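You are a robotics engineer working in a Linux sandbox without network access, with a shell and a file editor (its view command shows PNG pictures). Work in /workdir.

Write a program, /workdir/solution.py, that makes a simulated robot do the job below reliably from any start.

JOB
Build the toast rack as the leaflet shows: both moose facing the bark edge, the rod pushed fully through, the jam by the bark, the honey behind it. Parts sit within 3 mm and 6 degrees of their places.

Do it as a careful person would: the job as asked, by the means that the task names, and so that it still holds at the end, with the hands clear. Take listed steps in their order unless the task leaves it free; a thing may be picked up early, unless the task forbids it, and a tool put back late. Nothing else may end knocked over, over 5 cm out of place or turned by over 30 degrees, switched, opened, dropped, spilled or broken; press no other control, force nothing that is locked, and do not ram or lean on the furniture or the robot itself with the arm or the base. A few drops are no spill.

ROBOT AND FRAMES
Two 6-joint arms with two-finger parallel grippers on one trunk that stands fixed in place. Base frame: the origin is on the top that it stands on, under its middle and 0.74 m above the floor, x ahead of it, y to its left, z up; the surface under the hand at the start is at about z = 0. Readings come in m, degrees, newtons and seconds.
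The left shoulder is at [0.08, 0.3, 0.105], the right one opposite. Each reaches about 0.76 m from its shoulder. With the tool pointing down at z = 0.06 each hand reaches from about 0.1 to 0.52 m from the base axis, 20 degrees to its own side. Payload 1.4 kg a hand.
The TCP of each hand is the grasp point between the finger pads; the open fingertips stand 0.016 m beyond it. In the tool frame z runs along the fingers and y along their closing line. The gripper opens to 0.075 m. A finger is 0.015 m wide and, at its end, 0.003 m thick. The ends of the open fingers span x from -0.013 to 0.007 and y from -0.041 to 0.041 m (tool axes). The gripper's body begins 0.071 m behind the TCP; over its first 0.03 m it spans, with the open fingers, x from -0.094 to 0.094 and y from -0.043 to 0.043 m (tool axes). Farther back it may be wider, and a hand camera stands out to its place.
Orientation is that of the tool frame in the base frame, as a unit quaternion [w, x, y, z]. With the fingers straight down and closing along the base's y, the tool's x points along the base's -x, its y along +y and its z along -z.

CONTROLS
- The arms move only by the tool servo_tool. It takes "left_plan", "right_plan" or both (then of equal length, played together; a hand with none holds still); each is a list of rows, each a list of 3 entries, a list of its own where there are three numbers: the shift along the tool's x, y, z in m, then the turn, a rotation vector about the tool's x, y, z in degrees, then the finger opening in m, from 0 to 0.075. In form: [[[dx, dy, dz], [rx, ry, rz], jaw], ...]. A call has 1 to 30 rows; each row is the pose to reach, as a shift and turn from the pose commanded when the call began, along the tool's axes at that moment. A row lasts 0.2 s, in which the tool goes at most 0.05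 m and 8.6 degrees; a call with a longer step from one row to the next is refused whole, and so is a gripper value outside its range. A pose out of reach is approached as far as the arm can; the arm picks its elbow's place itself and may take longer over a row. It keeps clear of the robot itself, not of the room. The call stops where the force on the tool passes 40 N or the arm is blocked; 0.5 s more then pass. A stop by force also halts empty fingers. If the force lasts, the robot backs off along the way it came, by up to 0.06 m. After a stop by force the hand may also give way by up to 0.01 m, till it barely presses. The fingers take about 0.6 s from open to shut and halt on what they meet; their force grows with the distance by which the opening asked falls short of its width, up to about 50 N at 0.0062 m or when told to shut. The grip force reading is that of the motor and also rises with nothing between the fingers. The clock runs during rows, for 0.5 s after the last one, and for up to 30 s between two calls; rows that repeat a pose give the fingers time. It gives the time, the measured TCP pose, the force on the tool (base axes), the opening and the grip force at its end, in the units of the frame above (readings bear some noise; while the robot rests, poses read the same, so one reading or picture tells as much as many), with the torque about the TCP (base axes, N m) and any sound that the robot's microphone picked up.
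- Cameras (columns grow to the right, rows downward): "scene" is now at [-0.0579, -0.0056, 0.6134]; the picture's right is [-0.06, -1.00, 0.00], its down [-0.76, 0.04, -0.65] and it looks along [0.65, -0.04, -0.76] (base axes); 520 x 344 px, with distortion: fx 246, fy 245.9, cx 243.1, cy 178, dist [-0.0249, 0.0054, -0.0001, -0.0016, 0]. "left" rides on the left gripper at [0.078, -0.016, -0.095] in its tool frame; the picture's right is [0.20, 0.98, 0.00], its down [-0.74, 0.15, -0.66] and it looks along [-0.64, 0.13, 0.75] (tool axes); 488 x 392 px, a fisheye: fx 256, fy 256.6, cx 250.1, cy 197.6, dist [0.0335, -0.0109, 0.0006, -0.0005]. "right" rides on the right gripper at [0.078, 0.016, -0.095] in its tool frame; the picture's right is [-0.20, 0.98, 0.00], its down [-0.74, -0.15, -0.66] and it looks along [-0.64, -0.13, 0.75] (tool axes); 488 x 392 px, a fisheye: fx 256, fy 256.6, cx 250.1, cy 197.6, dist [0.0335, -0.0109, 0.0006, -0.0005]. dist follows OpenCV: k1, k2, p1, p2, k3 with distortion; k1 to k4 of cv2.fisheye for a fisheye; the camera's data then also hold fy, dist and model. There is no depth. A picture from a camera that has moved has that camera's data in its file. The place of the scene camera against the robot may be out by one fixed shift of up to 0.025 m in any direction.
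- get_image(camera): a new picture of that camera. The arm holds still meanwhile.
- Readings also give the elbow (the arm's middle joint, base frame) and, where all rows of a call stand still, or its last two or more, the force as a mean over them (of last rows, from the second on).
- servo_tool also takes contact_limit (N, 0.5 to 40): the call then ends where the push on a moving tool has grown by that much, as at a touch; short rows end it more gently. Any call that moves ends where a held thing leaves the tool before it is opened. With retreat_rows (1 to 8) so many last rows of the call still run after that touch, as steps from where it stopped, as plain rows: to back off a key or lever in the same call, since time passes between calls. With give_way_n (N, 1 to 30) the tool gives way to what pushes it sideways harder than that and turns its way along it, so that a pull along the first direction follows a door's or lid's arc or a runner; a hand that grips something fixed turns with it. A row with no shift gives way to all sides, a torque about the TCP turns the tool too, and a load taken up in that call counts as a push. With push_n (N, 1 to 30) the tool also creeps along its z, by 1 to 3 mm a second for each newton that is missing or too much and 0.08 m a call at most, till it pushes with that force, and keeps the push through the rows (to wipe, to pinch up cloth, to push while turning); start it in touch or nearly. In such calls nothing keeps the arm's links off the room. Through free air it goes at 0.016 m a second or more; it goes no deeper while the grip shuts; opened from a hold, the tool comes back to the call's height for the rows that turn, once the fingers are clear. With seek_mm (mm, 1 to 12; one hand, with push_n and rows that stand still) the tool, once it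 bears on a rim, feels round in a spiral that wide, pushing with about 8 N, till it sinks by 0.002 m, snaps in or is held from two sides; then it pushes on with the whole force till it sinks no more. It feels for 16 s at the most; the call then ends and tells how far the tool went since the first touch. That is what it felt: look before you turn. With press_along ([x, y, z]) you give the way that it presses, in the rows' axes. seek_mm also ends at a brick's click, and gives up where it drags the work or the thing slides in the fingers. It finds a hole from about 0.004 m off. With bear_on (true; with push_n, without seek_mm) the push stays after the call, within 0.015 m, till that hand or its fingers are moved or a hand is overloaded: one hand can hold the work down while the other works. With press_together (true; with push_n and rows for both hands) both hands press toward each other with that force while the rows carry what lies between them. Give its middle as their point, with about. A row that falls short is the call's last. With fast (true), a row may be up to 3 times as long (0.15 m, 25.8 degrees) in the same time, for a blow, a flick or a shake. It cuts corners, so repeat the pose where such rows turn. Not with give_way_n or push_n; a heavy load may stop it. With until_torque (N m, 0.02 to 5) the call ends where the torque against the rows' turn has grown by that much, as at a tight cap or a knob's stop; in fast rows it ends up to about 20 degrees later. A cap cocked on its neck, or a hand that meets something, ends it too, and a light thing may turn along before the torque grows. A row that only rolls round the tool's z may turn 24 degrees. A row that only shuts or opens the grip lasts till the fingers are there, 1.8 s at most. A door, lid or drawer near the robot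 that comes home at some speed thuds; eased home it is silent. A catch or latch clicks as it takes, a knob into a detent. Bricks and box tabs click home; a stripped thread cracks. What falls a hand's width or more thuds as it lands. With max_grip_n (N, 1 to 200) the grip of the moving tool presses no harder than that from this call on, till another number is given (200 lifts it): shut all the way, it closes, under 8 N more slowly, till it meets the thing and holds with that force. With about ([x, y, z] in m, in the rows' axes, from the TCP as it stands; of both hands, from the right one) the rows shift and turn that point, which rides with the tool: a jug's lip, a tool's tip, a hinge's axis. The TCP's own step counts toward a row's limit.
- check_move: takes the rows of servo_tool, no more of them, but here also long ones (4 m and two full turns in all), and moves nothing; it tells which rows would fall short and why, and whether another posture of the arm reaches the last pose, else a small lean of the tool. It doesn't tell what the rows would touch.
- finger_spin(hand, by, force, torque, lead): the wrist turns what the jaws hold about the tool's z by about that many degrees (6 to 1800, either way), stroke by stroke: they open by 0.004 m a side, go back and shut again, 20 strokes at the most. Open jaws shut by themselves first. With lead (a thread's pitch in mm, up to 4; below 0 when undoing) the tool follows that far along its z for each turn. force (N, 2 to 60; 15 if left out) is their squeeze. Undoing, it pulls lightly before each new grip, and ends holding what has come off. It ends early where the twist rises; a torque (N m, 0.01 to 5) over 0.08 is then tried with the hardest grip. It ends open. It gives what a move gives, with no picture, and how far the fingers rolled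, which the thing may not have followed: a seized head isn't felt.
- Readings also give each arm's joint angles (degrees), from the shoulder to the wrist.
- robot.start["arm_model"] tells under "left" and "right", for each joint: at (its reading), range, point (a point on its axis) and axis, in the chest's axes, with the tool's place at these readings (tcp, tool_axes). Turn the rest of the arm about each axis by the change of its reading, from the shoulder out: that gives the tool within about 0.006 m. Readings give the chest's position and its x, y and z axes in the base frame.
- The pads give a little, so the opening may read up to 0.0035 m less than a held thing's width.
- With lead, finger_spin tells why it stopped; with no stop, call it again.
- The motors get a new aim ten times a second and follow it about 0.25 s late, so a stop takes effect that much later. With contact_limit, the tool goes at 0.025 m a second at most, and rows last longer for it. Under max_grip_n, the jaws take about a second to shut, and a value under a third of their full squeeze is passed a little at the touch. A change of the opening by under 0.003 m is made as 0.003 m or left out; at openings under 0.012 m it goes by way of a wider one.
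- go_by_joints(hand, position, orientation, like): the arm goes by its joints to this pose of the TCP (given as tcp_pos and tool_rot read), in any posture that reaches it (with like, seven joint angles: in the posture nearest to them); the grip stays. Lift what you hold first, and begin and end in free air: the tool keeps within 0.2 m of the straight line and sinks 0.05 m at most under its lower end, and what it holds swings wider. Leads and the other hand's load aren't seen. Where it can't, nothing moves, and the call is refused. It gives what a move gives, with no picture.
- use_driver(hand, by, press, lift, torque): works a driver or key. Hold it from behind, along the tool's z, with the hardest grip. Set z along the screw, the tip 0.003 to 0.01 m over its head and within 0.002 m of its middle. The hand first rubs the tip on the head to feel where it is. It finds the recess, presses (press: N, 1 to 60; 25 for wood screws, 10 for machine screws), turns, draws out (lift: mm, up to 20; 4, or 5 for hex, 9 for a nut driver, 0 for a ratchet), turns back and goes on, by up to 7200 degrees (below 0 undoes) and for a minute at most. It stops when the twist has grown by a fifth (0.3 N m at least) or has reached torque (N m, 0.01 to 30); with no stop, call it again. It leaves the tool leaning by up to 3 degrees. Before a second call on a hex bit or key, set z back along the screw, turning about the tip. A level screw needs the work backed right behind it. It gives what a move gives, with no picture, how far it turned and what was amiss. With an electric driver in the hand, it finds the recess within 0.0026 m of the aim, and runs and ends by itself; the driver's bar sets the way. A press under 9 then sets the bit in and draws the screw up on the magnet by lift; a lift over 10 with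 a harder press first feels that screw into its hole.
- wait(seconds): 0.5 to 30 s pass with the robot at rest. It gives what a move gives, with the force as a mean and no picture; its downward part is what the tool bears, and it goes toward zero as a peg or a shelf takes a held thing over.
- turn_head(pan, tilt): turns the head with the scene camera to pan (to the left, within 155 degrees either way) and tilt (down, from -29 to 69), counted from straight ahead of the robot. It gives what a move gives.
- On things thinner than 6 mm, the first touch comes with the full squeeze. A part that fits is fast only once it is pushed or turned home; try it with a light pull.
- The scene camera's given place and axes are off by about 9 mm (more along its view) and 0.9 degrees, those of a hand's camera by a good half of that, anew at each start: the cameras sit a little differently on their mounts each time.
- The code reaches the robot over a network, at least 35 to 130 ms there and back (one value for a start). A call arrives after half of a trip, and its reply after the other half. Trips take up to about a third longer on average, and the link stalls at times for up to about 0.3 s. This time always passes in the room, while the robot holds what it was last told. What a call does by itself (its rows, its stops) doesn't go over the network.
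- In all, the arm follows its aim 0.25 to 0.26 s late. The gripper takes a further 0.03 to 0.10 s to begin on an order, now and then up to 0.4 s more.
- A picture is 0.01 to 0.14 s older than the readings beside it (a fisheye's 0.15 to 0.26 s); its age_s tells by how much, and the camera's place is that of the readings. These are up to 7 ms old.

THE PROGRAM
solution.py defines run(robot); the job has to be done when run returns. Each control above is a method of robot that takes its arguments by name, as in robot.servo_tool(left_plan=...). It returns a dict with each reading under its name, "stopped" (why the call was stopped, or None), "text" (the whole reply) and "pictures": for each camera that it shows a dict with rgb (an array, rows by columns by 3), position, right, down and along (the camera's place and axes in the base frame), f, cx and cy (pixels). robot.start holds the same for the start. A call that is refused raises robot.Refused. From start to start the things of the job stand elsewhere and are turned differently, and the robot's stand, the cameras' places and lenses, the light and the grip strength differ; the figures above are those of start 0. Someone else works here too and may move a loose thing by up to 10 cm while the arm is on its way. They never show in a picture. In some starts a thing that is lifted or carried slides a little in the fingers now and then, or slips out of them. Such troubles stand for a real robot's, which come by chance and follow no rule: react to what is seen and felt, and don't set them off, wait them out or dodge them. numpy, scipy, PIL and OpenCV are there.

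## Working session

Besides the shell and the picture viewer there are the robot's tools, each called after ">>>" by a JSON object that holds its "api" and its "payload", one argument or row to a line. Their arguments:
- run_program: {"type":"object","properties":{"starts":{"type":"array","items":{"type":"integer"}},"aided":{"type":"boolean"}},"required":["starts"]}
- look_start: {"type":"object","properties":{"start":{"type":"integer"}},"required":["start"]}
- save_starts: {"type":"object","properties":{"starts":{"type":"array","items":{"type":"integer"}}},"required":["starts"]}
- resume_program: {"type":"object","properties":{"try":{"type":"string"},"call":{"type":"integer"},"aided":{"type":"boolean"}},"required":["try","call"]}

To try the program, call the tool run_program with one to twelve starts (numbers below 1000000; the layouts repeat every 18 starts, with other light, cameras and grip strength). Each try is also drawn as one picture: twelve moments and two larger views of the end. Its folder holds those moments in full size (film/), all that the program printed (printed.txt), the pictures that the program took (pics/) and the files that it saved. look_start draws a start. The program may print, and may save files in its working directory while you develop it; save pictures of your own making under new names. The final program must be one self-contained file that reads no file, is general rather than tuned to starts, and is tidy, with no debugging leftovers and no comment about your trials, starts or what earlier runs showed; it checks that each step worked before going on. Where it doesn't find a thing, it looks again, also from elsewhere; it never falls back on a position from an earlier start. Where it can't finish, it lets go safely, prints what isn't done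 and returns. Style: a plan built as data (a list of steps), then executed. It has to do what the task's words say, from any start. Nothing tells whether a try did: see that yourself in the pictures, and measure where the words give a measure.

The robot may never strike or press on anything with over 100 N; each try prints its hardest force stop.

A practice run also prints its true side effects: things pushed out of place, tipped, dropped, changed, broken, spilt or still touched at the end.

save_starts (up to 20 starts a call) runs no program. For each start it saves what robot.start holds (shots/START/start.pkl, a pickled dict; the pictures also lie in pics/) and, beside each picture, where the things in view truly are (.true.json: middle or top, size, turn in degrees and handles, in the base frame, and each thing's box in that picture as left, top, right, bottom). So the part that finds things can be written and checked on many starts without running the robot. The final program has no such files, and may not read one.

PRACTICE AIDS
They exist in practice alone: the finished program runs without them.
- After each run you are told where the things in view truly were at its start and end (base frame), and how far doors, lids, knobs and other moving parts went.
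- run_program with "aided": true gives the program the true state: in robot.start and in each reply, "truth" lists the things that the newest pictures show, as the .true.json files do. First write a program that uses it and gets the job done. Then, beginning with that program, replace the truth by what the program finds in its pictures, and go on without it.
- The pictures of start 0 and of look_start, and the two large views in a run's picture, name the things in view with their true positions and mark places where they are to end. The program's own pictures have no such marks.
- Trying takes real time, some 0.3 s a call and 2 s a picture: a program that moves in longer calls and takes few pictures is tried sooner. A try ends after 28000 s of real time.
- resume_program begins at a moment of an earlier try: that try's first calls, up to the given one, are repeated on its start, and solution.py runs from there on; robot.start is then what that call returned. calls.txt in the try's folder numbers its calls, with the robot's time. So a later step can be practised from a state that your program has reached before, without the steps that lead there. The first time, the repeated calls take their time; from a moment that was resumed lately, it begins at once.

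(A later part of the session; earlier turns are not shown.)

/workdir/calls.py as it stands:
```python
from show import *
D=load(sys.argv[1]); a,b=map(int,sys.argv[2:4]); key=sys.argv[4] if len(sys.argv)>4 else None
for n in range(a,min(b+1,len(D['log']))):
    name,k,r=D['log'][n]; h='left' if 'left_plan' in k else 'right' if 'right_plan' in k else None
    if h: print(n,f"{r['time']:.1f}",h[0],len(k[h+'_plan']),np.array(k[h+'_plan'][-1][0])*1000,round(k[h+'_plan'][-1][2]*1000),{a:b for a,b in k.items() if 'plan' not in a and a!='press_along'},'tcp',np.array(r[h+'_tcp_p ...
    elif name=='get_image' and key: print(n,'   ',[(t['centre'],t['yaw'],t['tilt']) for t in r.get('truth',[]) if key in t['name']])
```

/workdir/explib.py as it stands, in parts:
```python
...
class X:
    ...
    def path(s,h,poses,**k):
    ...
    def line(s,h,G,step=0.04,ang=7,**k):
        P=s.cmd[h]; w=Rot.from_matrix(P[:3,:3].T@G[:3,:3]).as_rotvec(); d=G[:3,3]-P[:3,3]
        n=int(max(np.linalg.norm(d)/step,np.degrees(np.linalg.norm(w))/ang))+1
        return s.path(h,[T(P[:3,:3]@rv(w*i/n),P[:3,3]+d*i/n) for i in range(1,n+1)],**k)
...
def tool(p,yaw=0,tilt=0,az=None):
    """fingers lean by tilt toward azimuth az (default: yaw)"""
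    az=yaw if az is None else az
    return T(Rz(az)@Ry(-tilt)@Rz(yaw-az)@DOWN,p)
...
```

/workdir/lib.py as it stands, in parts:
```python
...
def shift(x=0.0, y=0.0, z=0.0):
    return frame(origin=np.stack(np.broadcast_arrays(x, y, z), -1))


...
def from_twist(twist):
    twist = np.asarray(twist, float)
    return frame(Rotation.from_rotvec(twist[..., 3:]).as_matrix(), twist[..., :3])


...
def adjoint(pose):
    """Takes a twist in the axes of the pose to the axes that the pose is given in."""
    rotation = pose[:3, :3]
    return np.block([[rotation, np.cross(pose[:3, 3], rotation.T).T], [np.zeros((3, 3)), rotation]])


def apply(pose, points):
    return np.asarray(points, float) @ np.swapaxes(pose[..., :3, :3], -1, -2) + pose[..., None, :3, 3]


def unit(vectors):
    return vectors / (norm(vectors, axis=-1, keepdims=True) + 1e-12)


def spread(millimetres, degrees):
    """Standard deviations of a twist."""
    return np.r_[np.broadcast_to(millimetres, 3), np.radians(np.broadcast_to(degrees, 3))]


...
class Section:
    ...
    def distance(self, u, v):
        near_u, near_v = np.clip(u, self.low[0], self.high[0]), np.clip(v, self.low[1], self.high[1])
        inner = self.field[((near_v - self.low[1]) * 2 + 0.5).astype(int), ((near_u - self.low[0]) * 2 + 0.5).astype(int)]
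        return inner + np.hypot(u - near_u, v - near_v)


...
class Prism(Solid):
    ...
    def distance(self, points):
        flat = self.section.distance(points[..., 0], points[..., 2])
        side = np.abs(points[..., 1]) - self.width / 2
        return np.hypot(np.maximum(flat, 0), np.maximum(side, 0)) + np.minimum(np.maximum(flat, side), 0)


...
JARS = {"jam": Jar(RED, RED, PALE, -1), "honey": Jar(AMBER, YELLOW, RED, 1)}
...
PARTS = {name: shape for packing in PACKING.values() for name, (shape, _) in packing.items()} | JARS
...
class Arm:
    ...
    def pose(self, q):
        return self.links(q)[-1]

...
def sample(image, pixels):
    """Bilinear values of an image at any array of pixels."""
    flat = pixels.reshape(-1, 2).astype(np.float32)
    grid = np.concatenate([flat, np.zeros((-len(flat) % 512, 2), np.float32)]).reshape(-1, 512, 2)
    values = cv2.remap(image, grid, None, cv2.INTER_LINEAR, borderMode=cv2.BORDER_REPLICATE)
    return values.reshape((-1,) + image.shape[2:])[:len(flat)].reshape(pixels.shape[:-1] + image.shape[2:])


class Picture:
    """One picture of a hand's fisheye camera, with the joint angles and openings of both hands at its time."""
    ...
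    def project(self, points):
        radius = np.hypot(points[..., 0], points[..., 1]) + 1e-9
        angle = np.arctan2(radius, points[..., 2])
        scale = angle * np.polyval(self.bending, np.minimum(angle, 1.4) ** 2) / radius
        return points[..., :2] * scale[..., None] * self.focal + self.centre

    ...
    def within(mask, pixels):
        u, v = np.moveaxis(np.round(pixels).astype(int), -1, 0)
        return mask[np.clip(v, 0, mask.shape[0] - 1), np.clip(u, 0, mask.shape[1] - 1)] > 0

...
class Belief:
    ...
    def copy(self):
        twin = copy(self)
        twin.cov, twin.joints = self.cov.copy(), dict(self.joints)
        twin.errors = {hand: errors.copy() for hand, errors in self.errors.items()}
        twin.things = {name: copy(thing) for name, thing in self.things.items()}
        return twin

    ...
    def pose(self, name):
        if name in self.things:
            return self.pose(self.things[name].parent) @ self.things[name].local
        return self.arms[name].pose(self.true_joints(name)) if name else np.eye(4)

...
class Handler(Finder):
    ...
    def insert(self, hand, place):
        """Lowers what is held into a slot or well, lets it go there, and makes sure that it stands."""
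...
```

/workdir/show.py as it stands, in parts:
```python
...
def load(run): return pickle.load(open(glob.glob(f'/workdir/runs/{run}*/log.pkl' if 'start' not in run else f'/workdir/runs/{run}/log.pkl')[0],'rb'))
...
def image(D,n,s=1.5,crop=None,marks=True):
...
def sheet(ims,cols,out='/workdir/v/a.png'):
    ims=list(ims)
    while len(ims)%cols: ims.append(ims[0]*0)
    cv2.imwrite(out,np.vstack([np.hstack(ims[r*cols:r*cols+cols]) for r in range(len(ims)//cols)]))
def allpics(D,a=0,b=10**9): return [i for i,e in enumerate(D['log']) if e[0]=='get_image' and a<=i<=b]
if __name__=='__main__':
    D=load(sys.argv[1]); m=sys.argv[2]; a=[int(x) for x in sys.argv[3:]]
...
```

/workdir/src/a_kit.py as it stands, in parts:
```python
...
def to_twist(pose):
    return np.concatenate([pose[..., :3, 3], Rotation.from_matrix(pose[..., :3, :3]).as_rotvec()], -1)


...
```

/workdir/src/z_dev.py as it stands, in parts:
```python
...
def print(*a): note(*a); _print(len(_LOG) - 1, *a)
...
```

```bash
cd /workdir && ls runs; python - <<'EOF'
from show import *
import os
for run in sorted(os.listdir('runs')):
    if run[:3] not in ('016','017') : continue
    D=load(run); ev=D['ev']; out=[]
    for k,e in enumerate(ev):
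        if e['kind']=='note' and e['text'].startswith('way in'):
            f=[x for x in ev[max(0,k-14):k] if x['kind']=='fit' and x['pic']==e['n'] and x['name'] not in('block','moose board','fir board')][0]
            t=f['fit'][0]; out.append(f"{f['name'].split()[-1][0]}{'' if f['ok'] else '!'}({t[0]:.1f},{t[2]:.1f},{np.degrees(t[4]):.1f})")
    print(run,' '.join(out))
EOF
```

```text
002_start2
003_start0
004_start0
004_start4
005_start0
006_start0
006_start2
007_start0
007_start2
008_start1
008_start16
009_start1
009_start16
010_start0
011_start0
012_start14
012_start3
013_start14
014_start3
015_start19
015_start20
015_start22
015_start23
015_start24
015_start25
015_start26
015_start27
016_start28
016_start29
016_start30
016_start31
017_start32
017_start33
017_start34
017_start35
017_start36
017_start37
018_start33
019_start33
016_start28 m(0.7,-0.3,-0.6) f(-0.1,-0.2,0.3)
016_start29 m(-1.1,-0.7,0.5) f(-1.4,-0.6,0.5) f(0.7,0.1,0.0) f(0.1,-0.3,0.5) f(1.5,-1.5,-0.8)
016_start30 m(1.4,0.8,-0.2) f(-1.4,0.2,0.5) f!(3.1,-0.5,-1.0) f(-1.7,-0.9,1.8)
016_start31 m(0.3,0.4,0.1) f(1.6,-0.1,-0.7) f!(0.7,-1.4,-0.0) f!(1.0,-0.7,0.4) f!(0.0,-0.8,0.2) f!(3.7,-4.3,-1.5) f(-0.5,0.2,0.0) f(-0.0,0.1,0.0) f(-2.2,2.0,1.6) m(0.4,1.1,-1.3) j(1.1,0.2,-1.4)
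017_start32 m(-1.1,0.2,0.2) f(0.7,-1.6,-0.2) f(0.2,-0.1,0.2) f(0.7,0.2,-0.7) f(0.0,-0.1,0.3) f(0.0,0.4,0.3) m(-1.3,-0.7,0.3) j(-1.5,1.4,2.5) h(1.4,0.2,-1.3)
017_start33 m(0.2,0.0,-0.3) f(-0.1,-0.1,-0.3) f(-0.2,1.1,0.2) f(-1.0,0.3,0.3) f(-0.3,0.2,0.2) f(0.3,-1.1,0.9) f(-2.3,-0.7,0.8) m(0.6,-0.1,-0.2) m(-0.3,-0.5,0.1) j(-0.3,0.5,0.0) h(0.1,0.3,-0.4)
017_start34 m(0.2,0.9,0.1) f(-0.7,0.1,-0.1) f(-0.2,0.0,0.5) f(0.3,0.3,-0.5) f(-0.6,-0.1,0.2) f(-0.4,0.8,0.2) m(0.2,0.1,-0.5) j(0.3,0.8,-0.3) h!(0.3,1.7,0.1)
017_start35 m(-0.4,-0.0,-0.0) f(1.0,-0.4,-0.7) f(0.6,-0.7,0.1) f(-0.5,-0.4,-0.1) f(0.2,-0.7,-0.2) f(-0.6,-0.1,0.6) m(-0.4,-1.0,-0.2) j(0.3,1.2,-0.2) h(2.5,-0.2,-0.9) h(-0.6,0.2,0.5)
017_start36 m(-0.5,0.1,-0.2) f(0.4,0.1,-0.4) f(0.7,-0.5,0.1) f(0.0,-0.5,-0.4) f(-0.7,-0.2,1.1) f(-0.6,-1.5,0.4) m(-0.7,-0.6,0.1) j(0.5,0.1,0.3) h(-0.3,-0.1,-0.2)
017_start37 m(0.2,-0.3,0.0) f(-2.9,-2.2,1.2) f(0.7,0.1,-0.2) f(1.0,-1.3,-0.8) f(1.5,-0.6,-1.0) f(-0.1,-0.3,0.1) m(-0.1,-0.0,0.1) m(-1.0,-0.7,0.2)
```

```bash
cd /workdir && python show.py 017_start37 list 100 160 | grep -E "#|second small" | grep -v "NO 0 " | cut -c1-150; python calls.py 017_start37 118 140 | cut -c1-120
```

```text
100 # hover 0 0 1 [-1.3  0.2  0.5  0.2  0.   0.1]
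103 # hover 0 0 1 [ 0.6 -0.3 -0.8 -0.2  0.   0.1]
104 # STOP 11 (left hand): the force on the tool changed by as much as  []
104 # down 14.04 [-1.5, 1.5, 1.5]
108 # placed second moose ['second moose'] [ 0.  -0.7  0.1 -0.4  0.3  0.1]
108 # take second small fir 1 left [ 0.  0. 70.] [ 0.5  0.  -0.9] 6.0 block
112 p112 l second small fir ok 66 0.81 m10 [ 2.2 -0.3  4.5 -0.4 -0.7  0.7]
112 # before ['second small fir']
115 p115 l second small fir ok 82 0.84 m3 [ 0.2  1.2  0.6 -0.1 -0.1  0.3]
115 # at ['second small fir'] [-0.1 -1.6 -0.4  0.1  0.2  0.6]
118 p118 l second small fir ok 79 0.81 m1 [ 0.6  0.3  0.2 -0.  -0.1  0.1]
118 # at ['second small fir'] [-0.4 -1.2  0.3 -0.  -0.1  0.2]
119 # shut 4.9
123 p123 l second small fir ok 58 0.75 m5 [-2.9 -0.4 -2.2 -0.1  1.2 -0. ]
123 # way in ['block', 'second small fir']
126 # hover 0 0 1 [-1.   0.3  0.1 -0.1  0.3 -0. ]
129 # hover 0 0 1 [-0.  -0.1 -0.5 -0.   0.2 -0. ]
130 # STOP 5 (left hand): the force on the tool changed by as much as w []
130 # down -0.92 [-1.5, 0.7, -0.4]
132 p132 l second small fir ok 69 0.88 m1 [ 1.9  0.2 -2.3  0.  -1.7  0. ]
132 # again ['block', 'second small fir'] [ 2.7  0.9 12.9  0.2 -2.   0.4]
136 # hover 1 0 1 [ 2.2  0.1  1.  -0.2 -0.5 -0.2]
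139 # hover 1 0 1 [-0.7 -0.   0.8  0.1  0.  -0.1]
140 # down 7.08 [0.8, -0.6, 3.1]
141 # upright [-0.4  0.5 -0.2 -0.2  0.1  0.1] [-3.8, 1.3, 9.4]
145 p145 l second small fir ok 63 0.89 m1 [ 0.5 -0.1 -0.2 -0.5  0.6  0.1]
145 # placed second small fir ['second small fir'] [ 0.2  0.   0.2 -0.4  0.5  0.1]
145 # take first small fir 1 right [ 0.  0. 46.] [-0.4  0.  -0.9] 6.0 block
150 # before ['first small fir']
153 # at ['first small fir'] [ 0.6 -0.3 -0.9 -0.1 -0.1 -0.4]
154 # shut 5.3
158 p158 r second small fir ok 92 0.86 m2 [ 0.   0.3 -0.5  0.1  0.1  0.2]
158 # way in ['block', 'first small fir']
119 199.1 l 2 [0 0 0] 0 {} tcp [ 251.3 -200.3  114.2] F [0.7, -2.1, 3.0] gap 0.0049 54.7  ["left joints allow a turn abo
120 201.1 l 7 [-12.2   0.8 -18.4] 0 {} tcp [ 251.1 -199.2  136. ] F [-0.9, 3.1, -1.0] gap 0.0049 55.1  ["left joints all
121 206.0 l 20 [ 299.7   -4.9 -227.1] 0 {} tcp [277.2 175.  151.8] F [0.9, -0.5, 0.2] gap 0.0049 54.9  ["left joints all
124 208.8 l 5 [ 8.4  2.  13.5] 0 {} tcp [277.7 177.3 136.4] F [-0.3, -0.6, 0.5] gap 0.0049 55.4  ["left joints allow a t
127 211.3 l 3 [-0.4 -0.5  0.3] 0 {} tcp [278.5 176.2 135.2] F [-0.7, 0.9, -1.4] gap 0.0049 54.3  ["left joints allow a t
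130 214.1 l 11 [11.5  0.3 15.7] 0 {'contact_limit': 8} tcp [277.9 176.4 133. ] F [-1.5, 0.7, -0.4] gap 0.0049 54.9 stopp
133 216.9 l 5 [-5.8 -0.1 -8.2] 0 {} tcp [278.6 176.  142.1] F [0.0, 1.0, -1.5] gap 0.0049 55.4  ["left joints allow a tu
134 218.9 l 7 [-7.2  1.  11.1] 0 {} tcp [291.9 175.9 137.5] F [-1.5, 0.0, -0.2] gap 0.0049 55.0  ["left joints allow a t
137 221.3 l 3 [ 1.7 -0.4  0.1] 0 {} tcp [289.6 174.9 137.7] F [0.2, 0.9, -0.9] gap 0.0049 54.7  ["left joints allow a tu
140 224.7 l 8 [ 4.7  0.3 12. ] 0 {'contact_limit': 8} tcp [289.6 175.1 125.9] F [0.8, -0.6, 3.1] gap 0.0049 54.9  ["left
```

```bash
cd /workdir && python -c "
from show import *
D=load('017_start37')
sheet([image(D,n,3.5,(170,90,310,360),True) for n in (118,123,129,132)],4)"
```

```text
(no output)
```

View /workdir/v/a.png

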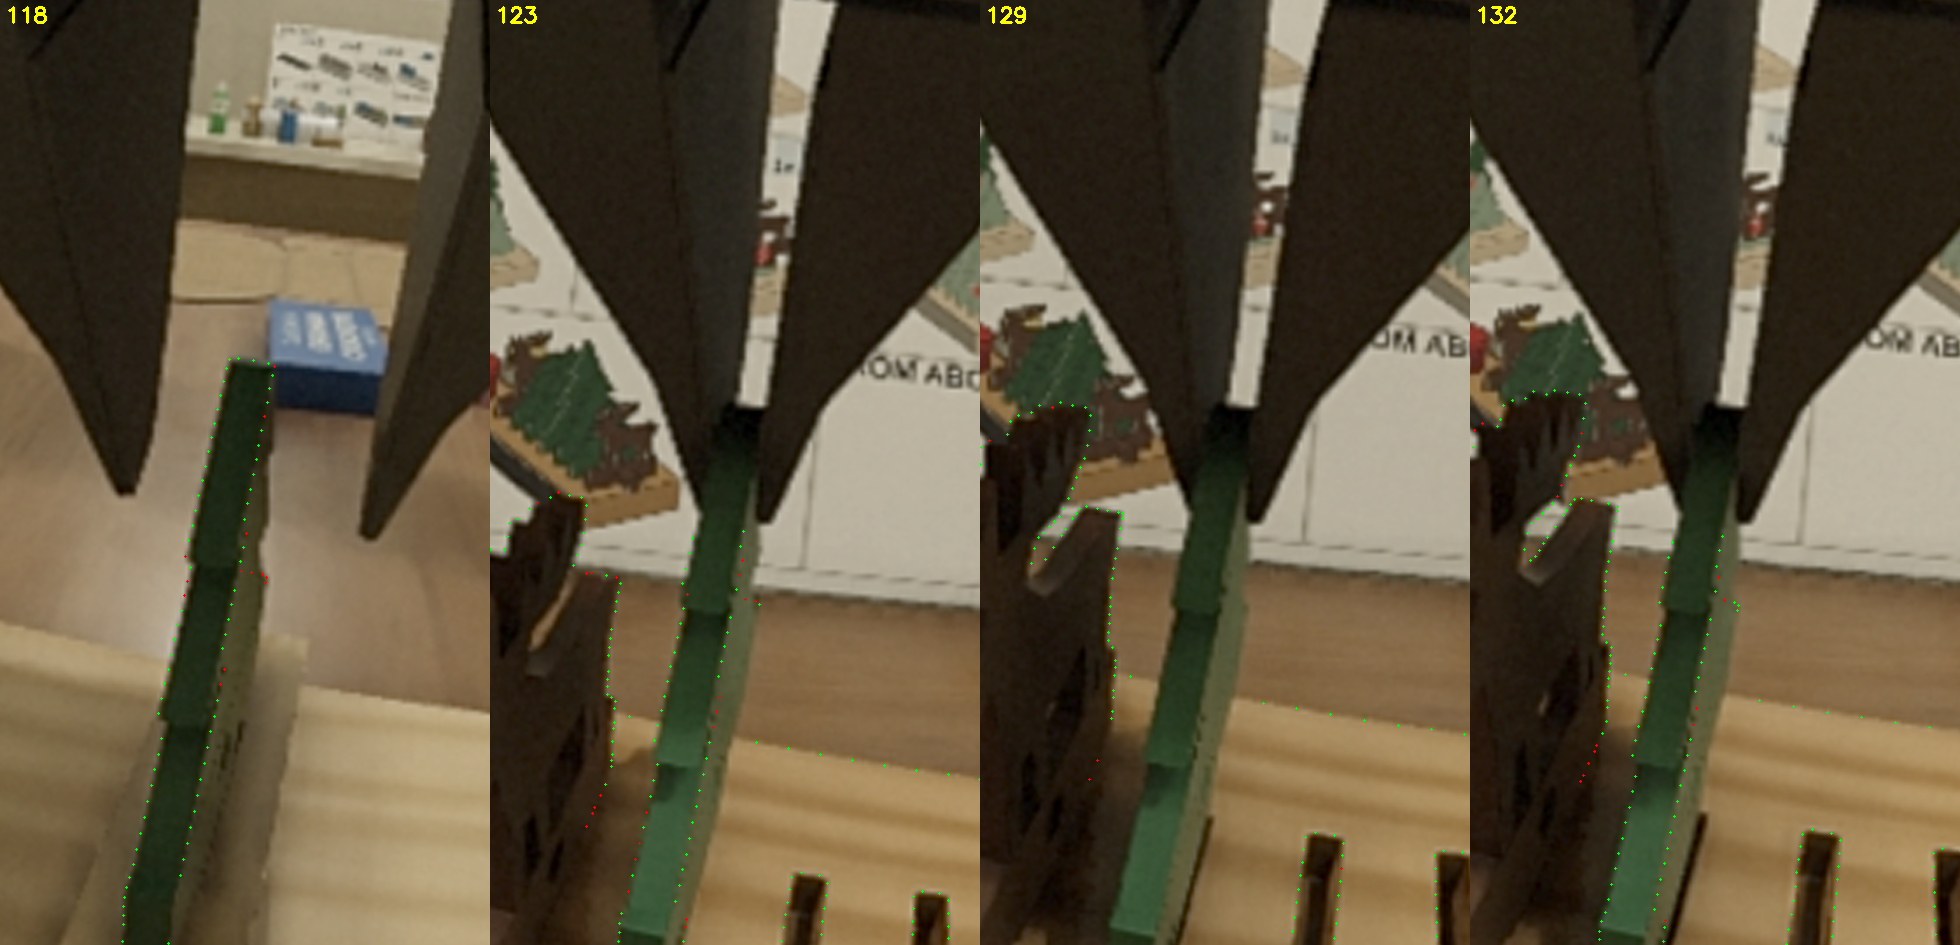

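```bash
cd /workdir && cat lo.py | cut -c1-240; cat > held.py <<'EOF'
"""collect own-camera pictures of held panels -> held.pkl"""
from show import *
import os
from lib import *
out=[]
for run in sorted(os.listdir('runs')):
    if run[:3] not in sys.argv[1:]: continue
    D=load(run); ev=D['ev']
    for k,e in enumerate(ev):
        if e['kind']=='note' and e['text'].startswith('way in'):
            f=[x for x in ev[max(0,k-14):k] if x['kind']=='fit' and x['pic']==e['n'] and x['name'] not in('block','moose board','fir board')][0]
            if f['name'] in JARS: continue
            hov=[x['n'] for x in ev[k:k+60] if x['kind']=='note' and x['text'].startswith(('hover','down'))]
            down=[x['text'] for x in ev[k:k+120] if x['kind']=='note' and x['text'].startswith('down')][:1]
            for n in [e['n']]+hov[:1]:
                if D['log'][n][0]=='get_image': out.append(dict(run=run,n=n,first=n==e['n'],name=f['name'],hand=f['hand'],data=D['log'][n][2]['pictures'][f['hand']],prior=f['pose']@inv(from_twist(f['fit'][0])),post=f['pose'],tool=inv(f['poses'][f['name']])@f['poses'][f['hand']],gap=f['gap'],down=down))
pickle.dump(out,open('held.pkl','wb')); print(len(out))
EOF
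python held.py 015 016 017
```

```text
"""load 'loose' events (belief + pictures) offline"""
from show import *
import lib
from lib import *
lib.note=lambda *a:None; lib.FORCE_CORNER=0
def belief_of(S):
    arms={h:Arm(S['start'],h) for h in HANDS}; b=Belief(arms); b.cov,b.errors,b.joints=S['cov'].copy(),{h:v.copy() for h,v in S['errors'].items()},dict(S['joints'])
    b.things={n:Thing(p,l,JARS.get(s) or vars(lib).get(s or ''),r) for n,(p,l,s,r) in S['things'].items()}; return b
def pictures_of(D,e): return [Picture(D['log'][n][2]['pictures'][h],h,q,g) for n,h,q,g in e['pics']]
def survey_pics(D,b=10**9):
    out={}
    for e in D['ev']:
        if e['kind']=='fit' and e['pic']<=b: out[e['pic']]=(e['pic'],e['hand'],e['joints'],e['gap'])
    return list(out.values())
def truth_at(D,n,word):
    out=None
    for name,k,r in D['log'][:n+1]:
        T=[t for t in r.get('truth',[]) if word in t['name']]
        out=T or out
    return outTraceback (most recent call last):
  File "/workdir/held.py", line 8, in <module>
    D=load(run); ev=D['ev']
  File "/workdir/show.py", line 4, in load
    def load(run): return pickle.load(open(glob.glob(f'/workdir/runs/{run}*/log.pkl' if 'start' not in run else f'/workdir/runs/{run}/log.pkl')[0],'rb'))
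                                           ~~~~~~~~~~~~~~~~~~~~~~~~~~~~~~~~~~~~~~~~~~~~~~~~~~~~~~~~~~~~~~~~~~~~~~~~~~~~~~~~~~~~~~~~~~~~~~~~~~~~^^^
IndexError: list index out of range
```

```bash
cd /workdir && sed -i "s/if run\[:3\] not in sys.argv\[1:\]: continue/if run[:3] not in sys.argv[1:] or not os.path.exists(f'runs\/{run}\/log.pkl'): continue/" held.py && python held.py 015 016 017; cat > t11.py <<'EOF'
from show import *
from lib import *
H=pickle.load(open('held.pkl','rb'))
def creases(shape,eye):
    P=np.insert(shape.polygon,1,0,1); before,after=unit(P-np.roll(P,1,0)),unit(np.roll(P,-1,0)-P)
    ways=unit(eye-P); free=(shape.distance(P[:,None]+ways[:,None]*(1,0,1)*np.arange(2,120,2)[:,None])>0).all(1)
    return P[free&((before*after).sum(1)<0.85)]
def scores(pic,shape,pose,poses):
    C=creases(shape,inv(pose)[:3,3]); pts=C[:,None]+np.outer((-1.6,0,1.6),(0,1,0))
    px=pic.project(apply(pose,pts)); nrm=unit(px[:,2]-px[:,0])[:,None,::-1]*(-1,1)
    PX=pic.project(apply(poses,pts.reshape(-1,3))).reshape(len(poses),-1,3,2)
    g=norm((sample(pic.logs,PX+nrm*1.2)-sample(pic.logs,PX-nrm*1.2)).mean(2),axis=-1)
    return (np.log1p(g/0.15)*pic.within(pic.lens,PX[:,:,1])),C
if __name__=='__main__':
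    ims=[]
    for h in [h for h in H if h['first']][int(sys.argv[1]):int(sys.argv[2])]:
        pic=Picture(h['data'],h['hand'],{},h['gap']); shape=PARTS[h['name']]; pose=h['prior']
        C=creases(shape,inv(pose)[:3,3]); s=2.6
        im=cv2.resize((255*(h['data']['rgb'][:,:,::-1]/255.)**0.55).astype(np.uint8),None,fx=s,fy=s,interpolation=cv2.INTER_CUBIC)
        for c in C:
            for a,b in((3.5,6),(-3.5,-6)):
                p=np.round((pic.project(apply(pose,[c+(0,a,0),c+(0,b,0)]))+.5)*s-.5).astype(int).tolist(); cv2.line(im,p[0],p[1],(0,255,255),1)
        x=int(pic.project(apply(pose,C))[:,0].mean()*s); im=im[:int(300*s),x-80:x+80][::-1,::-1].copy(); cv2.putText(im,h['run'][-2:]+' '+str(h['n']),(3,18),0,.6,(0,255,255),2); ims.append(im)
    sheet(ims,12)
EOF
python t11.py 24 48
```

```text
158
```

View /workdir/v/a.png

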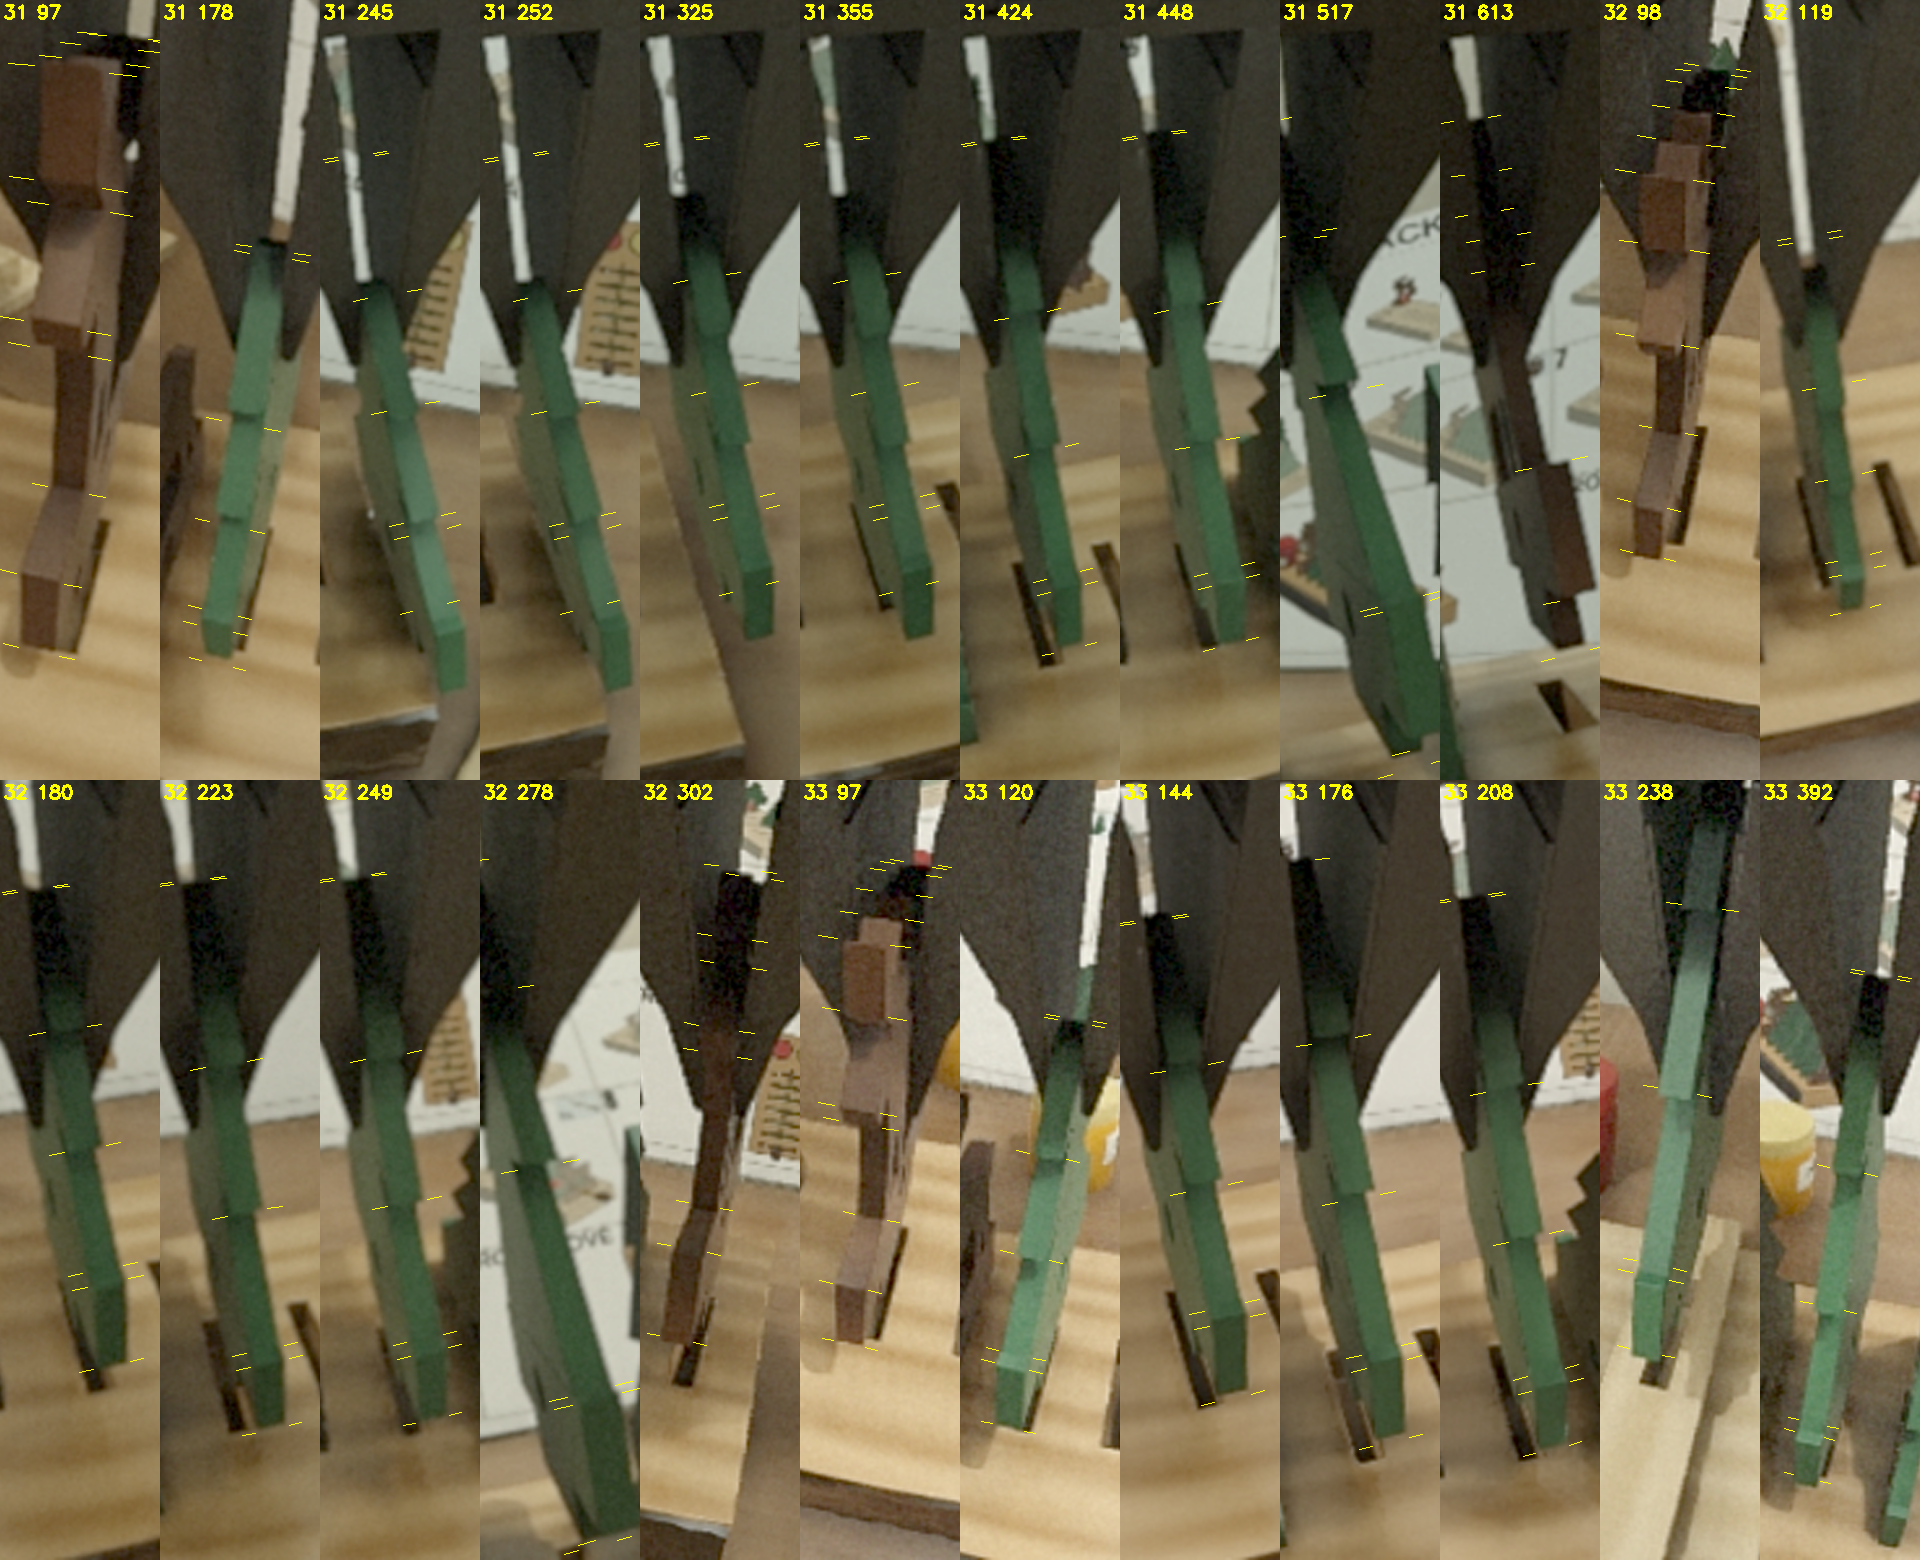

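```bash
cd /workdir && cat > t11.py <<'EOF'
from show import *
from lib import *
H=pickle.load(open('held.pkl','rb'))
def creases(shape,eye):
    P=np.insert(shape.polygon,1,0,1); before,after=unit(P-np.roll(P,1,0)),unit(np.roll(P,-1,0)-P)
    ways=unit(eye-P); free=(shape.distance(P[:,None]+ways[:,None]*(1,0,1)*np.arange(2,120,2)[:,None])>0).all(1)
    return P[free&((before*after).sum(1)<0.85)]
def slide_of(pic,shape,pose,tool,K=2.0,G=5,N=30000):
    rng=np.random.default_rng(0)
    C=creases(shape,inv(pose)[:3,3]); pts=C[:,None]+np.outer((-1.6,0,1.6),(0,1,0))
    px=pic.project(apply(pose,pts)); nrm=unit(px[:,2]-px[:,0])[:,None,::-1]*(-1,1)
    close=(norm(px[:,1,None]-px[:,1],axis=-1)<4).sum(1)
    scale=rng.choice([.8,3,6,12],(N,1),p=[.4,.25,.25,.1]); tw=rng.normal(size=(N,6))*spread((1,0,1),(0,.7,0))*scale
    PX=pic.project(apply(pose@tool@from_twist(tw)@inv(tool),pts.reshape(-1,3))).reshape(N,-1,3,2)
    g=norm((sample(pic.rgb,PX+nrm*1.2)-sample(pic.rgb,PX-nrm*1.2)).mean(2),axis=-1)
    s=(np.log1p(g/G)*pic.within(pic.lens,PX[:,:,1])/close).sum(1)
    w=np.exp(K*(s-s.max())); w/=w.sum(); m=w@tw; c=(tw-m).T@((tw-m)*w[:,None])
    return m,c,1/(w**2).sum(),s.max(),C
if __name__=='__main__':
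  for K in (1.5,2.5):
    out=[]
    for h in H:
        pic=Picture(h['data'],h['hand'],{},h['gap']); shape=PARTS[h['name']]
        m,c,ne,smax,C=slide_of(pic,shape,h['prior'],h['tool'],K)
        A=adjoint(shift(z=14)@h['tool']); t=A@m; sd=np.sqrt(np.diag(A@c@A.T))
        out.append((h['run'][-2:],h['n'],h['name'].split()[-2:],h['first'],np.r_[t[[0,2]],np.degrees(t[4])],np.r_[sd[[0,2]],np.degrees(sd[4])],round(ne),h['down']))
    T=np.array([o[4] for o in out]); fir=np.array(['fir' in o[2] for o in out])
    print('K',K,'median',np.median(T[fir],0),np.median(T[~fir],0),'mad',np.median(abs(T[fir]),0),np.median(abs(T[~fir]),0))
    for o in out:
        if abs(o[4]).max()>1.8: print(o[0],o[1],*o[2],o[4],o[5],o[6],o[7][0][:10] if o[7] else '')
EOF
python t11.py
```

```text
K 1.5 median [-0. -0. -0.] [-0.3  0.1 -0.1] mad [0.6 0.4 0.1] [0.7 0.4 0.2]
19 206 medium fir [-2.  -0.6  0.1] [1.8 0.9 1.1] 488 down True 
24 205 medium fir [-3.3 -2.8  0.5] [5.7 4.5 3.4] 304 down True 
24 208 medium fir [-2.  -2.2 -0.9] [3.8 3.5 2.5] 273 down True 
30 153 small fir [ 0.3  3.4 -1.2] [6.7 7.  4.1] 483 down 6.42 
30 164 small fir [ 0.6  4.6 -2.5] [7.8 8.3 5.3] 115 down 6.42 
31 252 small fir [ 1.2  3.9 -2.8] [7.8 8.5 6.2] 111 down 6.15 
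31 325 small fir [ 5.1 -0.8 -0.7] [8.1 9.3 4.8] 147 down 6.83 
31 366 small fir [ 7.2 -1.8 -1. ] [9.3 9.8 4.9] 108 down 6.83 
31 355 small fir [ 7.9 -1.1 -1.4] [10.7  8.4  5. ] 136 down 6.83 
31 366 small fir [ 7.2 -1.8 -1. ] [9.3 9.8 4.9] 106 down 6.83 
31 517 tall fir [-0.5  2.   1.4] [4.7 2.8 2.5] 1038 down 6.18 
31 520 tall fir [3.3 2.9 0.3] [6.2 3.7 3.2] 665 down 6.18 
32 119 small fir [-2.5 -1.5 -0.1] [8.7 4.4 3.5] 1486 down -5.61
32 122 small fir [-2.4 -0.7  0.2] [6.8 4.1 3.2] 4131 down -5.61
32 305 second moose [-2.7  5.6  2.8] [9.2 9.7 5.9] 57 down 14.23
33 392 tall fir [-2.9 -0.2  0.8] [0.9 0.8 0.7] 514 down 15.33
33 395 tall fir [-3.  -0.1  0.8] [1.1 0.8 0.7] 557 down 15.33
33 458 first moose [ 13.9   7.7 -13.4] [3.2 1.9 3.2] 2 down 15.09
33 461 first moose [ 10.2  14.9 -11.9] [4.7 4.1 4.4] 5 down 15.09
33 484 first moose [ 4.4 16.9 -1.8] [ 5.3 10.   2.8] 3 down 14.57
33 487 first moose [-4.1  1.2  4.4] [5.5 6.9 3.5] 51 down 14.57
34 255 second moose [-2.6 -1.7  0.3] [9.1 8.3 4. ] 265 down 14.03
35 255 second moose [1.  2.4 0.3] [7.7 8.  2.6] 146 down 15.49
36 194 medium fir [ 2.7  1.1 -0.5] [6.4 6.5 3.9] 2352 down 13.54
36 218 tall fir [-0.7 -2.  -0.8] [2.6 1.8 1.8] 202 down 12.74
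36 221 tall fir [-1.9 -1.  -0.3] [5.4 3.9 2.9] 557 down 12.74
36 244 second moose [-2.7 -0.6  0.3] [7.9 8.5 4.7] 581 down 14.64
36 247 second moose [-7.2 -8.1 -1.6] [10.4 10.8  6.8] 53 down 14.64
37 123 small fir [-1.2 -3.7 -0.5] [1.5 1.6 1.3] 73 down -0.92
37 126 small fir [-1.9 -3.6  0. ] [2.4 2.1 1.8] 121 down -0.92
37 214 medium fir [ 1.8 -1.1 -1.3] [1.4 0.7 1.2] 233 down 12.42
K 2.5 median [-0. -0. -0.] [-0.3  0.2 -0.1] mad [0.7 0.5 0.2] [0.8 0.5 0.3]
19 206 medium fir [-1.9 -0.5  0. ] [1.  0.4 0.7] 185 down True 
24 181 medium fir [ 2.2  2.7 -0.8] [5.2 6.8 2.5] 54 down True 
24 205 medium fir [-3.2 -2.7  0.5] [5.5 4.9 3.4] 112 down True 
24 208 medium fir [-1.1 -2.5 -1.6] [2.1 2.4 1.7] 99 down True 
24 257 second moose [-1.9 -0.1  1.3] [3.3 1.2 4. ] 261 down True 
29 119 small fir [-1.9 -0.3  0.6] [1.  0.5 0.8] 830 down 7.49 
30 153 small fir [ 3.3 17.4 -5.9] [8.  9.8 5.4] 3 down 6.42 
30 164 small fir [ 0.5 17.3 -9.7] [5.5 4.7 3.8] 3 down 6.42 
30 185 medium fir [-1.  -0.2  1.8] [3.9 1.1 1.9] 121 down 6.55 
31 263 small fir [ 2.5  7.9 -5.9] [ 9.3 10.9  7.5] 29 down 6.15 
31 252 small fir [ -2.1  19.1 -13. ] [7.  6.3 4.9] 1 down 6.15 
31 263 small fir [ 2.6  8.  -6. ] [ 9.3 10.9  7.6] 26 down 6.15 
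31 325 small fir [ 7.  -4.3 -0.3] [4.4 8.  3.3] 21 down 6.83 
31 366 small fir [ 8.1 -6.3 -1.1] [5.1 6.9 3.1] 11 down 6.83 
31 355 small fir [13.5 -5.3 -2.6] [13.2  6.4  5.4] 12 down 6.83 
31 366 small fir [ 8.  -6.4 -1. ] [5.  6.9 3.1] 11 down 6.83 
31 517 tall fir [-0.8  3.2  2.8] [4.2 2.5 2.5] 99 down 6.18 
31 520 tall fir [6.3 5.8 2.7] [5.6 3.1 4. ] 19 down 6.18 
32 119 small fir [-7.8 -0.7  0.6] [16.6  5.6  5.5] 67 down -5.61
32 122 small fir [-3.4 -2.3 -0.6] [9.8 4.4 4.1] 286 down -5.61
32 302 second moose [-11.2  12.   13.3] [5.8 6.3 6.5] 2 down 14.23
32 305 second moose [-11.2  17.4  10.6] [11.3  5.8  5.7] 2 down 14.23
33 392 tall fir [-3.1 -0.1  0.9] [0.6 0.5 0.5] 244 down 15.33
33 395 tall fir [-3.1 -0.1  0.9] [0.7 0.5 0.5] 272 down 15.33
33 458 first moose [ 14.2   7.4 -13.2] [0.9 0.5 1.4] 1 down 15.09
33 461 first moose [ 10.8  16.9 -12.9] [2.1 1.6 2.1] 2 down 15.09
33 484 first moose [ 7.1 22.8 -3.1] [2.8 1.2 1.2] 1 down 14.57
33 487 first moose [-4.9  2.   5.4] [5.5 8.4 3.4] 12 down 14.57
34 255 second moose [-21.5 -17.    6.5] [16.1 13.8  8.3] 3 down 14.03
34 258 second moose [ 1.7  3.3 -0.6] [8.4 9.4 2.6] 244 down 14.03
35 196 medium fir [ 4.3  3.3 -2.5] [8.5 8.6 5.3] 53 down 14.13
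35 252 second moose [1.8 6.1 0.4] [ 7.9 10.2  4.3] 36 down 15.49
35 255 second moose [18.2 20.2 -2.8] [11.4 11.   3.5] 2 down 15.49
36 194 medium fir [ 7.1  5.8 -2.3] [ 9.1 11.9  7. ] 61 down 13.54
36 218 tall fir [-0.4 -2.4 -0.8] [1.3 0.9 1.1] 64 down 12.74
36 244 second moose [-10.4  -4.9   0.4] [10.4 14.2  6.9] 13 down 14.64
36 247 second moose [-12.1 -16.8  -4.2] [9.8 6.4 7.3] 6 down 14.64
37 123 small fir [-1.1 -3.8 -0.6] [0.7 0.7 0.8] 32 down -0.92
37 126 small fir [-1.5 -3.9 -0.2] [1.1 0.8 1.1] 42 down -0.92
37 214 medium fir [ 2.5 -1.  -1.9] [0.8 0.5 0.9] 52 down 12.42
37 217 medium fir [ 2.3 -1.  -1.7] [1.  0.5 0.9] 68 down 12.42
```

```bash
cd /workdir && cat > /tmp/c.py <<'EOF'
import sys; sys.path.insert(0,'/workdir')
from t11 import *
import t11
R=[]
for h in H:
    if not h['first'] or h['run'][:3]!='017': continue
    pic=Picture(h['data'],h['hand'],{},h['gap']); shape=PARTS[h['name']]; pose=h['prior']; tool=h['tool']
    rng=np.random.default_rng(0); N=5000
    C=creases(shape,inv(pose)[:3,3]); pts=C[:,None]+np.outer((-1.6,0,1.6),(0,1,0))
    px=pic.project(apply(pose,pts)); nrm=unit(px[:,2]-px[:,0])[:,None,::-1]*(-1,1); close=(norm(px[:,1,None]-px[:,1],axis=-1)<4).sum(1)
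    tw=rng.normal(size=(N,6))*spread((1.2,0,1.2),(0,1,0))
    PX=pic.project(apply(pose@tool@from_twist(tw)@inv(tool),pts.reshape(-1,3))).reshape(N,-1,3,2)
    g=norm((sample(pic.rgb,PX+nrm*1.2)-sample(pic.rgb,PX-nrm*1.2)).mean(2),axis=-1); s=(np.log1p(g/5)/close).sum(1); w=np.exp(2.5*(s-s.max())); m=w@tw/w.sum()
    a=adjoint(shift(z=14)@tool)@m; b=adjoint(shift(z=14))@to_twist(inv(pose)@h['post'])
    R.append([a[0],b[0],a[2],b[2],b[1]])
R=np.array(R); np.set_printoptions(precision=2); print(R.std(0),R.mean(0),np.corrcoef(R.T)[0,1],np.corrcoef(R.T)[2,3],(R[:,0]-R[:,1]).std())
EOF
python /tmp/c.py; python show.py 017_start35 notes 395 456 | cut -c1-160
```

```text
[0.89 0.88 0.83 0.64 0.2 ] [-0.1  -0.17 -0.18 -0.27  0.03] 0.7742999292105748 0.8206435544514014 0.595440148453007
397 # hover 0 0 0 [ 0.6  0.1 -0.5  0.1 -0.1 -0. ]
398 # STOP 6 (right hand): the force on the tool changed by as much as  []
398 # down 1.33 [-1.2, -2.6, -1.8]
401 # again ['honey'] [ 3.1  2.   9.7  0.3  0.7 -0.1]
405 # hover 0 0 1 [-0.6 -1.9 -2.5 -0.3  0.3 -0.1]
408 # hover 0 0 0 [ 0.   0.9  1.6 -0.  -0.4  0.1]
409 # STOP 8 (right hand): the force on the tool changed by as much as  []
409 # down 3.45 [2.3, 3.4, 3.4]
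412 # again ['honey'] [ 1.1  0.9  9.1  0.4  0.4 -0.1]
416 # second opinion ['honey']
419 # second opinion []
421 # STOP  ['left hand out of reach, approached as far as the arm can']
422 # STOP  ['left hand out of reach, approached as far as the arm can']
423 # STOP  ['left hand out of reach, approached as far as the arm can']
423 # Setback at 'set the honey into the well behind it': the left hand found no clear way
429 # way in ['block', 'honey']
432 # hover 0 0 1 [-1.1 -0.8  0.8 -0.2 -0.1  0.1]
435 # hover 0 0 0 [-0.5  0.2  0.5 -0.  -0.2 -0.2]
436 # down 14.98 [1.4, 2.2, 3.1]
440 # placed honey ['honey'] [-0.   0.2 -1.  -0.5  0.6 -0. ]
454 # inspect {'first moose': 4, 'second moose': 4, 'tall fir': 4, 'first small fir': 4, 'second small fir': 4, 'first medium fir': 2, 'second medium fir': 4, '
456 # The toast rack is built.
```

```bash
cd /workdir && python - <<'EOF'
from show import *
D=load('017_start35')
for i in range(413,426):
    n,k,r=D['log'][i]
    if n=='servo_tool': print(i,[ (a,len(v)) for a,v in k.items() if 'plan' in a],r['left_joint angles'],[v for a,v in r.items() if 'out of reach' in a])
print(D['log'][0][2]['arm_model']['left']['range'])
EOF
python show.py 017_start35 list 385 412 | grep -E "#|honey|block" | cut -c1-140; python show.py 017_start35 pics 391 397 401 408
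```

```text
413 [('right_plan', 5)] [-20.6, -16.8, 0.0, 94.6, 80.2, 90.1, 2.5] []
414 [('left_plan', 12)] [2.0, -17.3, 0.0, 127.5, 46.6, 54.1, -24.9] []
417 [('left_plan', 15)] [66.3, -29.5, 0.0, 136.8, 46.8, 143.7, 72.1] []
421 [('left_plan', 15)] [46.7, -26.5, 0.0, 124.4, 58.6, 111.8, 60.2] ['row 6 (row 6: the arm would meet the other arm; short by 0.015 m and 2.0 degrees)']
422 [('left_plan', 11)] [46.6, -26.5, 0.0, 124.4, 58.6, 111.8, 60.1] ['row 1 (row 1: the arm would meet the other arm; short by 0.007 m and 2.0 degrees)']
423 [('left_plan', 13)] [46.6, -26.5, 0.0, 124.4, 58.6, 111.8, 60.1] ['row 1 (row 1: the arm would meet the other arm; short by 0.005 m and 3.0 degrees)']
424 [('right_plan', 4)] [46.6, -26.5, 0.0, 124.4, 58.6, 111.8, 60.1] []
425 [('left_plan', 3)] [46.6, -26.5, 0.0, 124.4, 58.6, 111.8, 60.1] []
[[-148.0, 173.0], [-88.0, 118.0], [0.0, 0.0], [2.0, 175.0], [-88.0, 88.0], [2.0, 178.0], [-118.0, 118.0]]
388 p388 r block ok 25 0.93 m4 [-1.4  0.6  1.4  0.3  0.1 -0.1]
388 p388 r honey ok 46 0.72 m14 [ 2.5  0.9 -0.2 -0.2 -0.9  0. ]
388 # way in ['block', 'honey']
391 p391 r block ok 19 0.95 m3 [-0.8  0.4  0.1  0.   0.1  0.1]
391 # hover 0 0 1 [ 0.4 -1.8  1.  -0.1 -0.4 -0. ]
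394 p394 r block ok 18 0.82 m0 [-0.1 -0.2 -0.2 -0.   0.   0. ]
394 # hover 0 0 1 [ 0.8  1.4  3.1  0.4 -0.3  0. ]
397 p397 r block NO 13 1.00 m1 [ 0.6 -0.1  0.   0.  -0.1 -0. ]
397 # hover 0 0 0 [ 0.6  0.1 -0.5  0.1 -0.1 -0. ]
398 # STOP 6 (right hand): the force on the tool changed by as much as  []
398 # down 1.33 [-1.2, -2.6, -1.8]
401 p401 r block NO 14 0.70 m4 [ 1.2 -1.4 -0.3 -0.2 -0.  -0.1]
401 p401 r honey ok 28 0.78 m1 [ 1.7  1.5 -1.4  0.2 -0.4 -0. ]
401 # again ['honey'] [ 3.1  2.   9.7  0.3  0.7 -0.1]
405 p405 r block ok 18 1.00 m1 [-0.3  0.5  1.   0.1 -0.1  0.1]
405 # hover 0 0 1 [-0.6 -1.9 -2.5 -0.3  0.3 -0.1]
408 p408 r block NO 14 0.93 m0 [-0.3  0.2  0.   0.   0.   0.1]
408 # hover 0 0 0 [ 0.   0.9  1.6 -0.  -0.4  0.1]
409 # STOP 8 (right hand): the force on the tool changed by as much as  []
409 # down 3.45 [2.3, 3.4, 3.4]
412 p412 r block NO 0 0.00 m0 [0. 0. 0. 0. 0. 0.]
412 p412 r honey ok 22 0.88 m1 [-0.5 -0.1  0.2 -0.   0.   0. ]
412 # again ['honey'] [ 1.1  0.9  9.1  0.4  0.4 -0.1]
```

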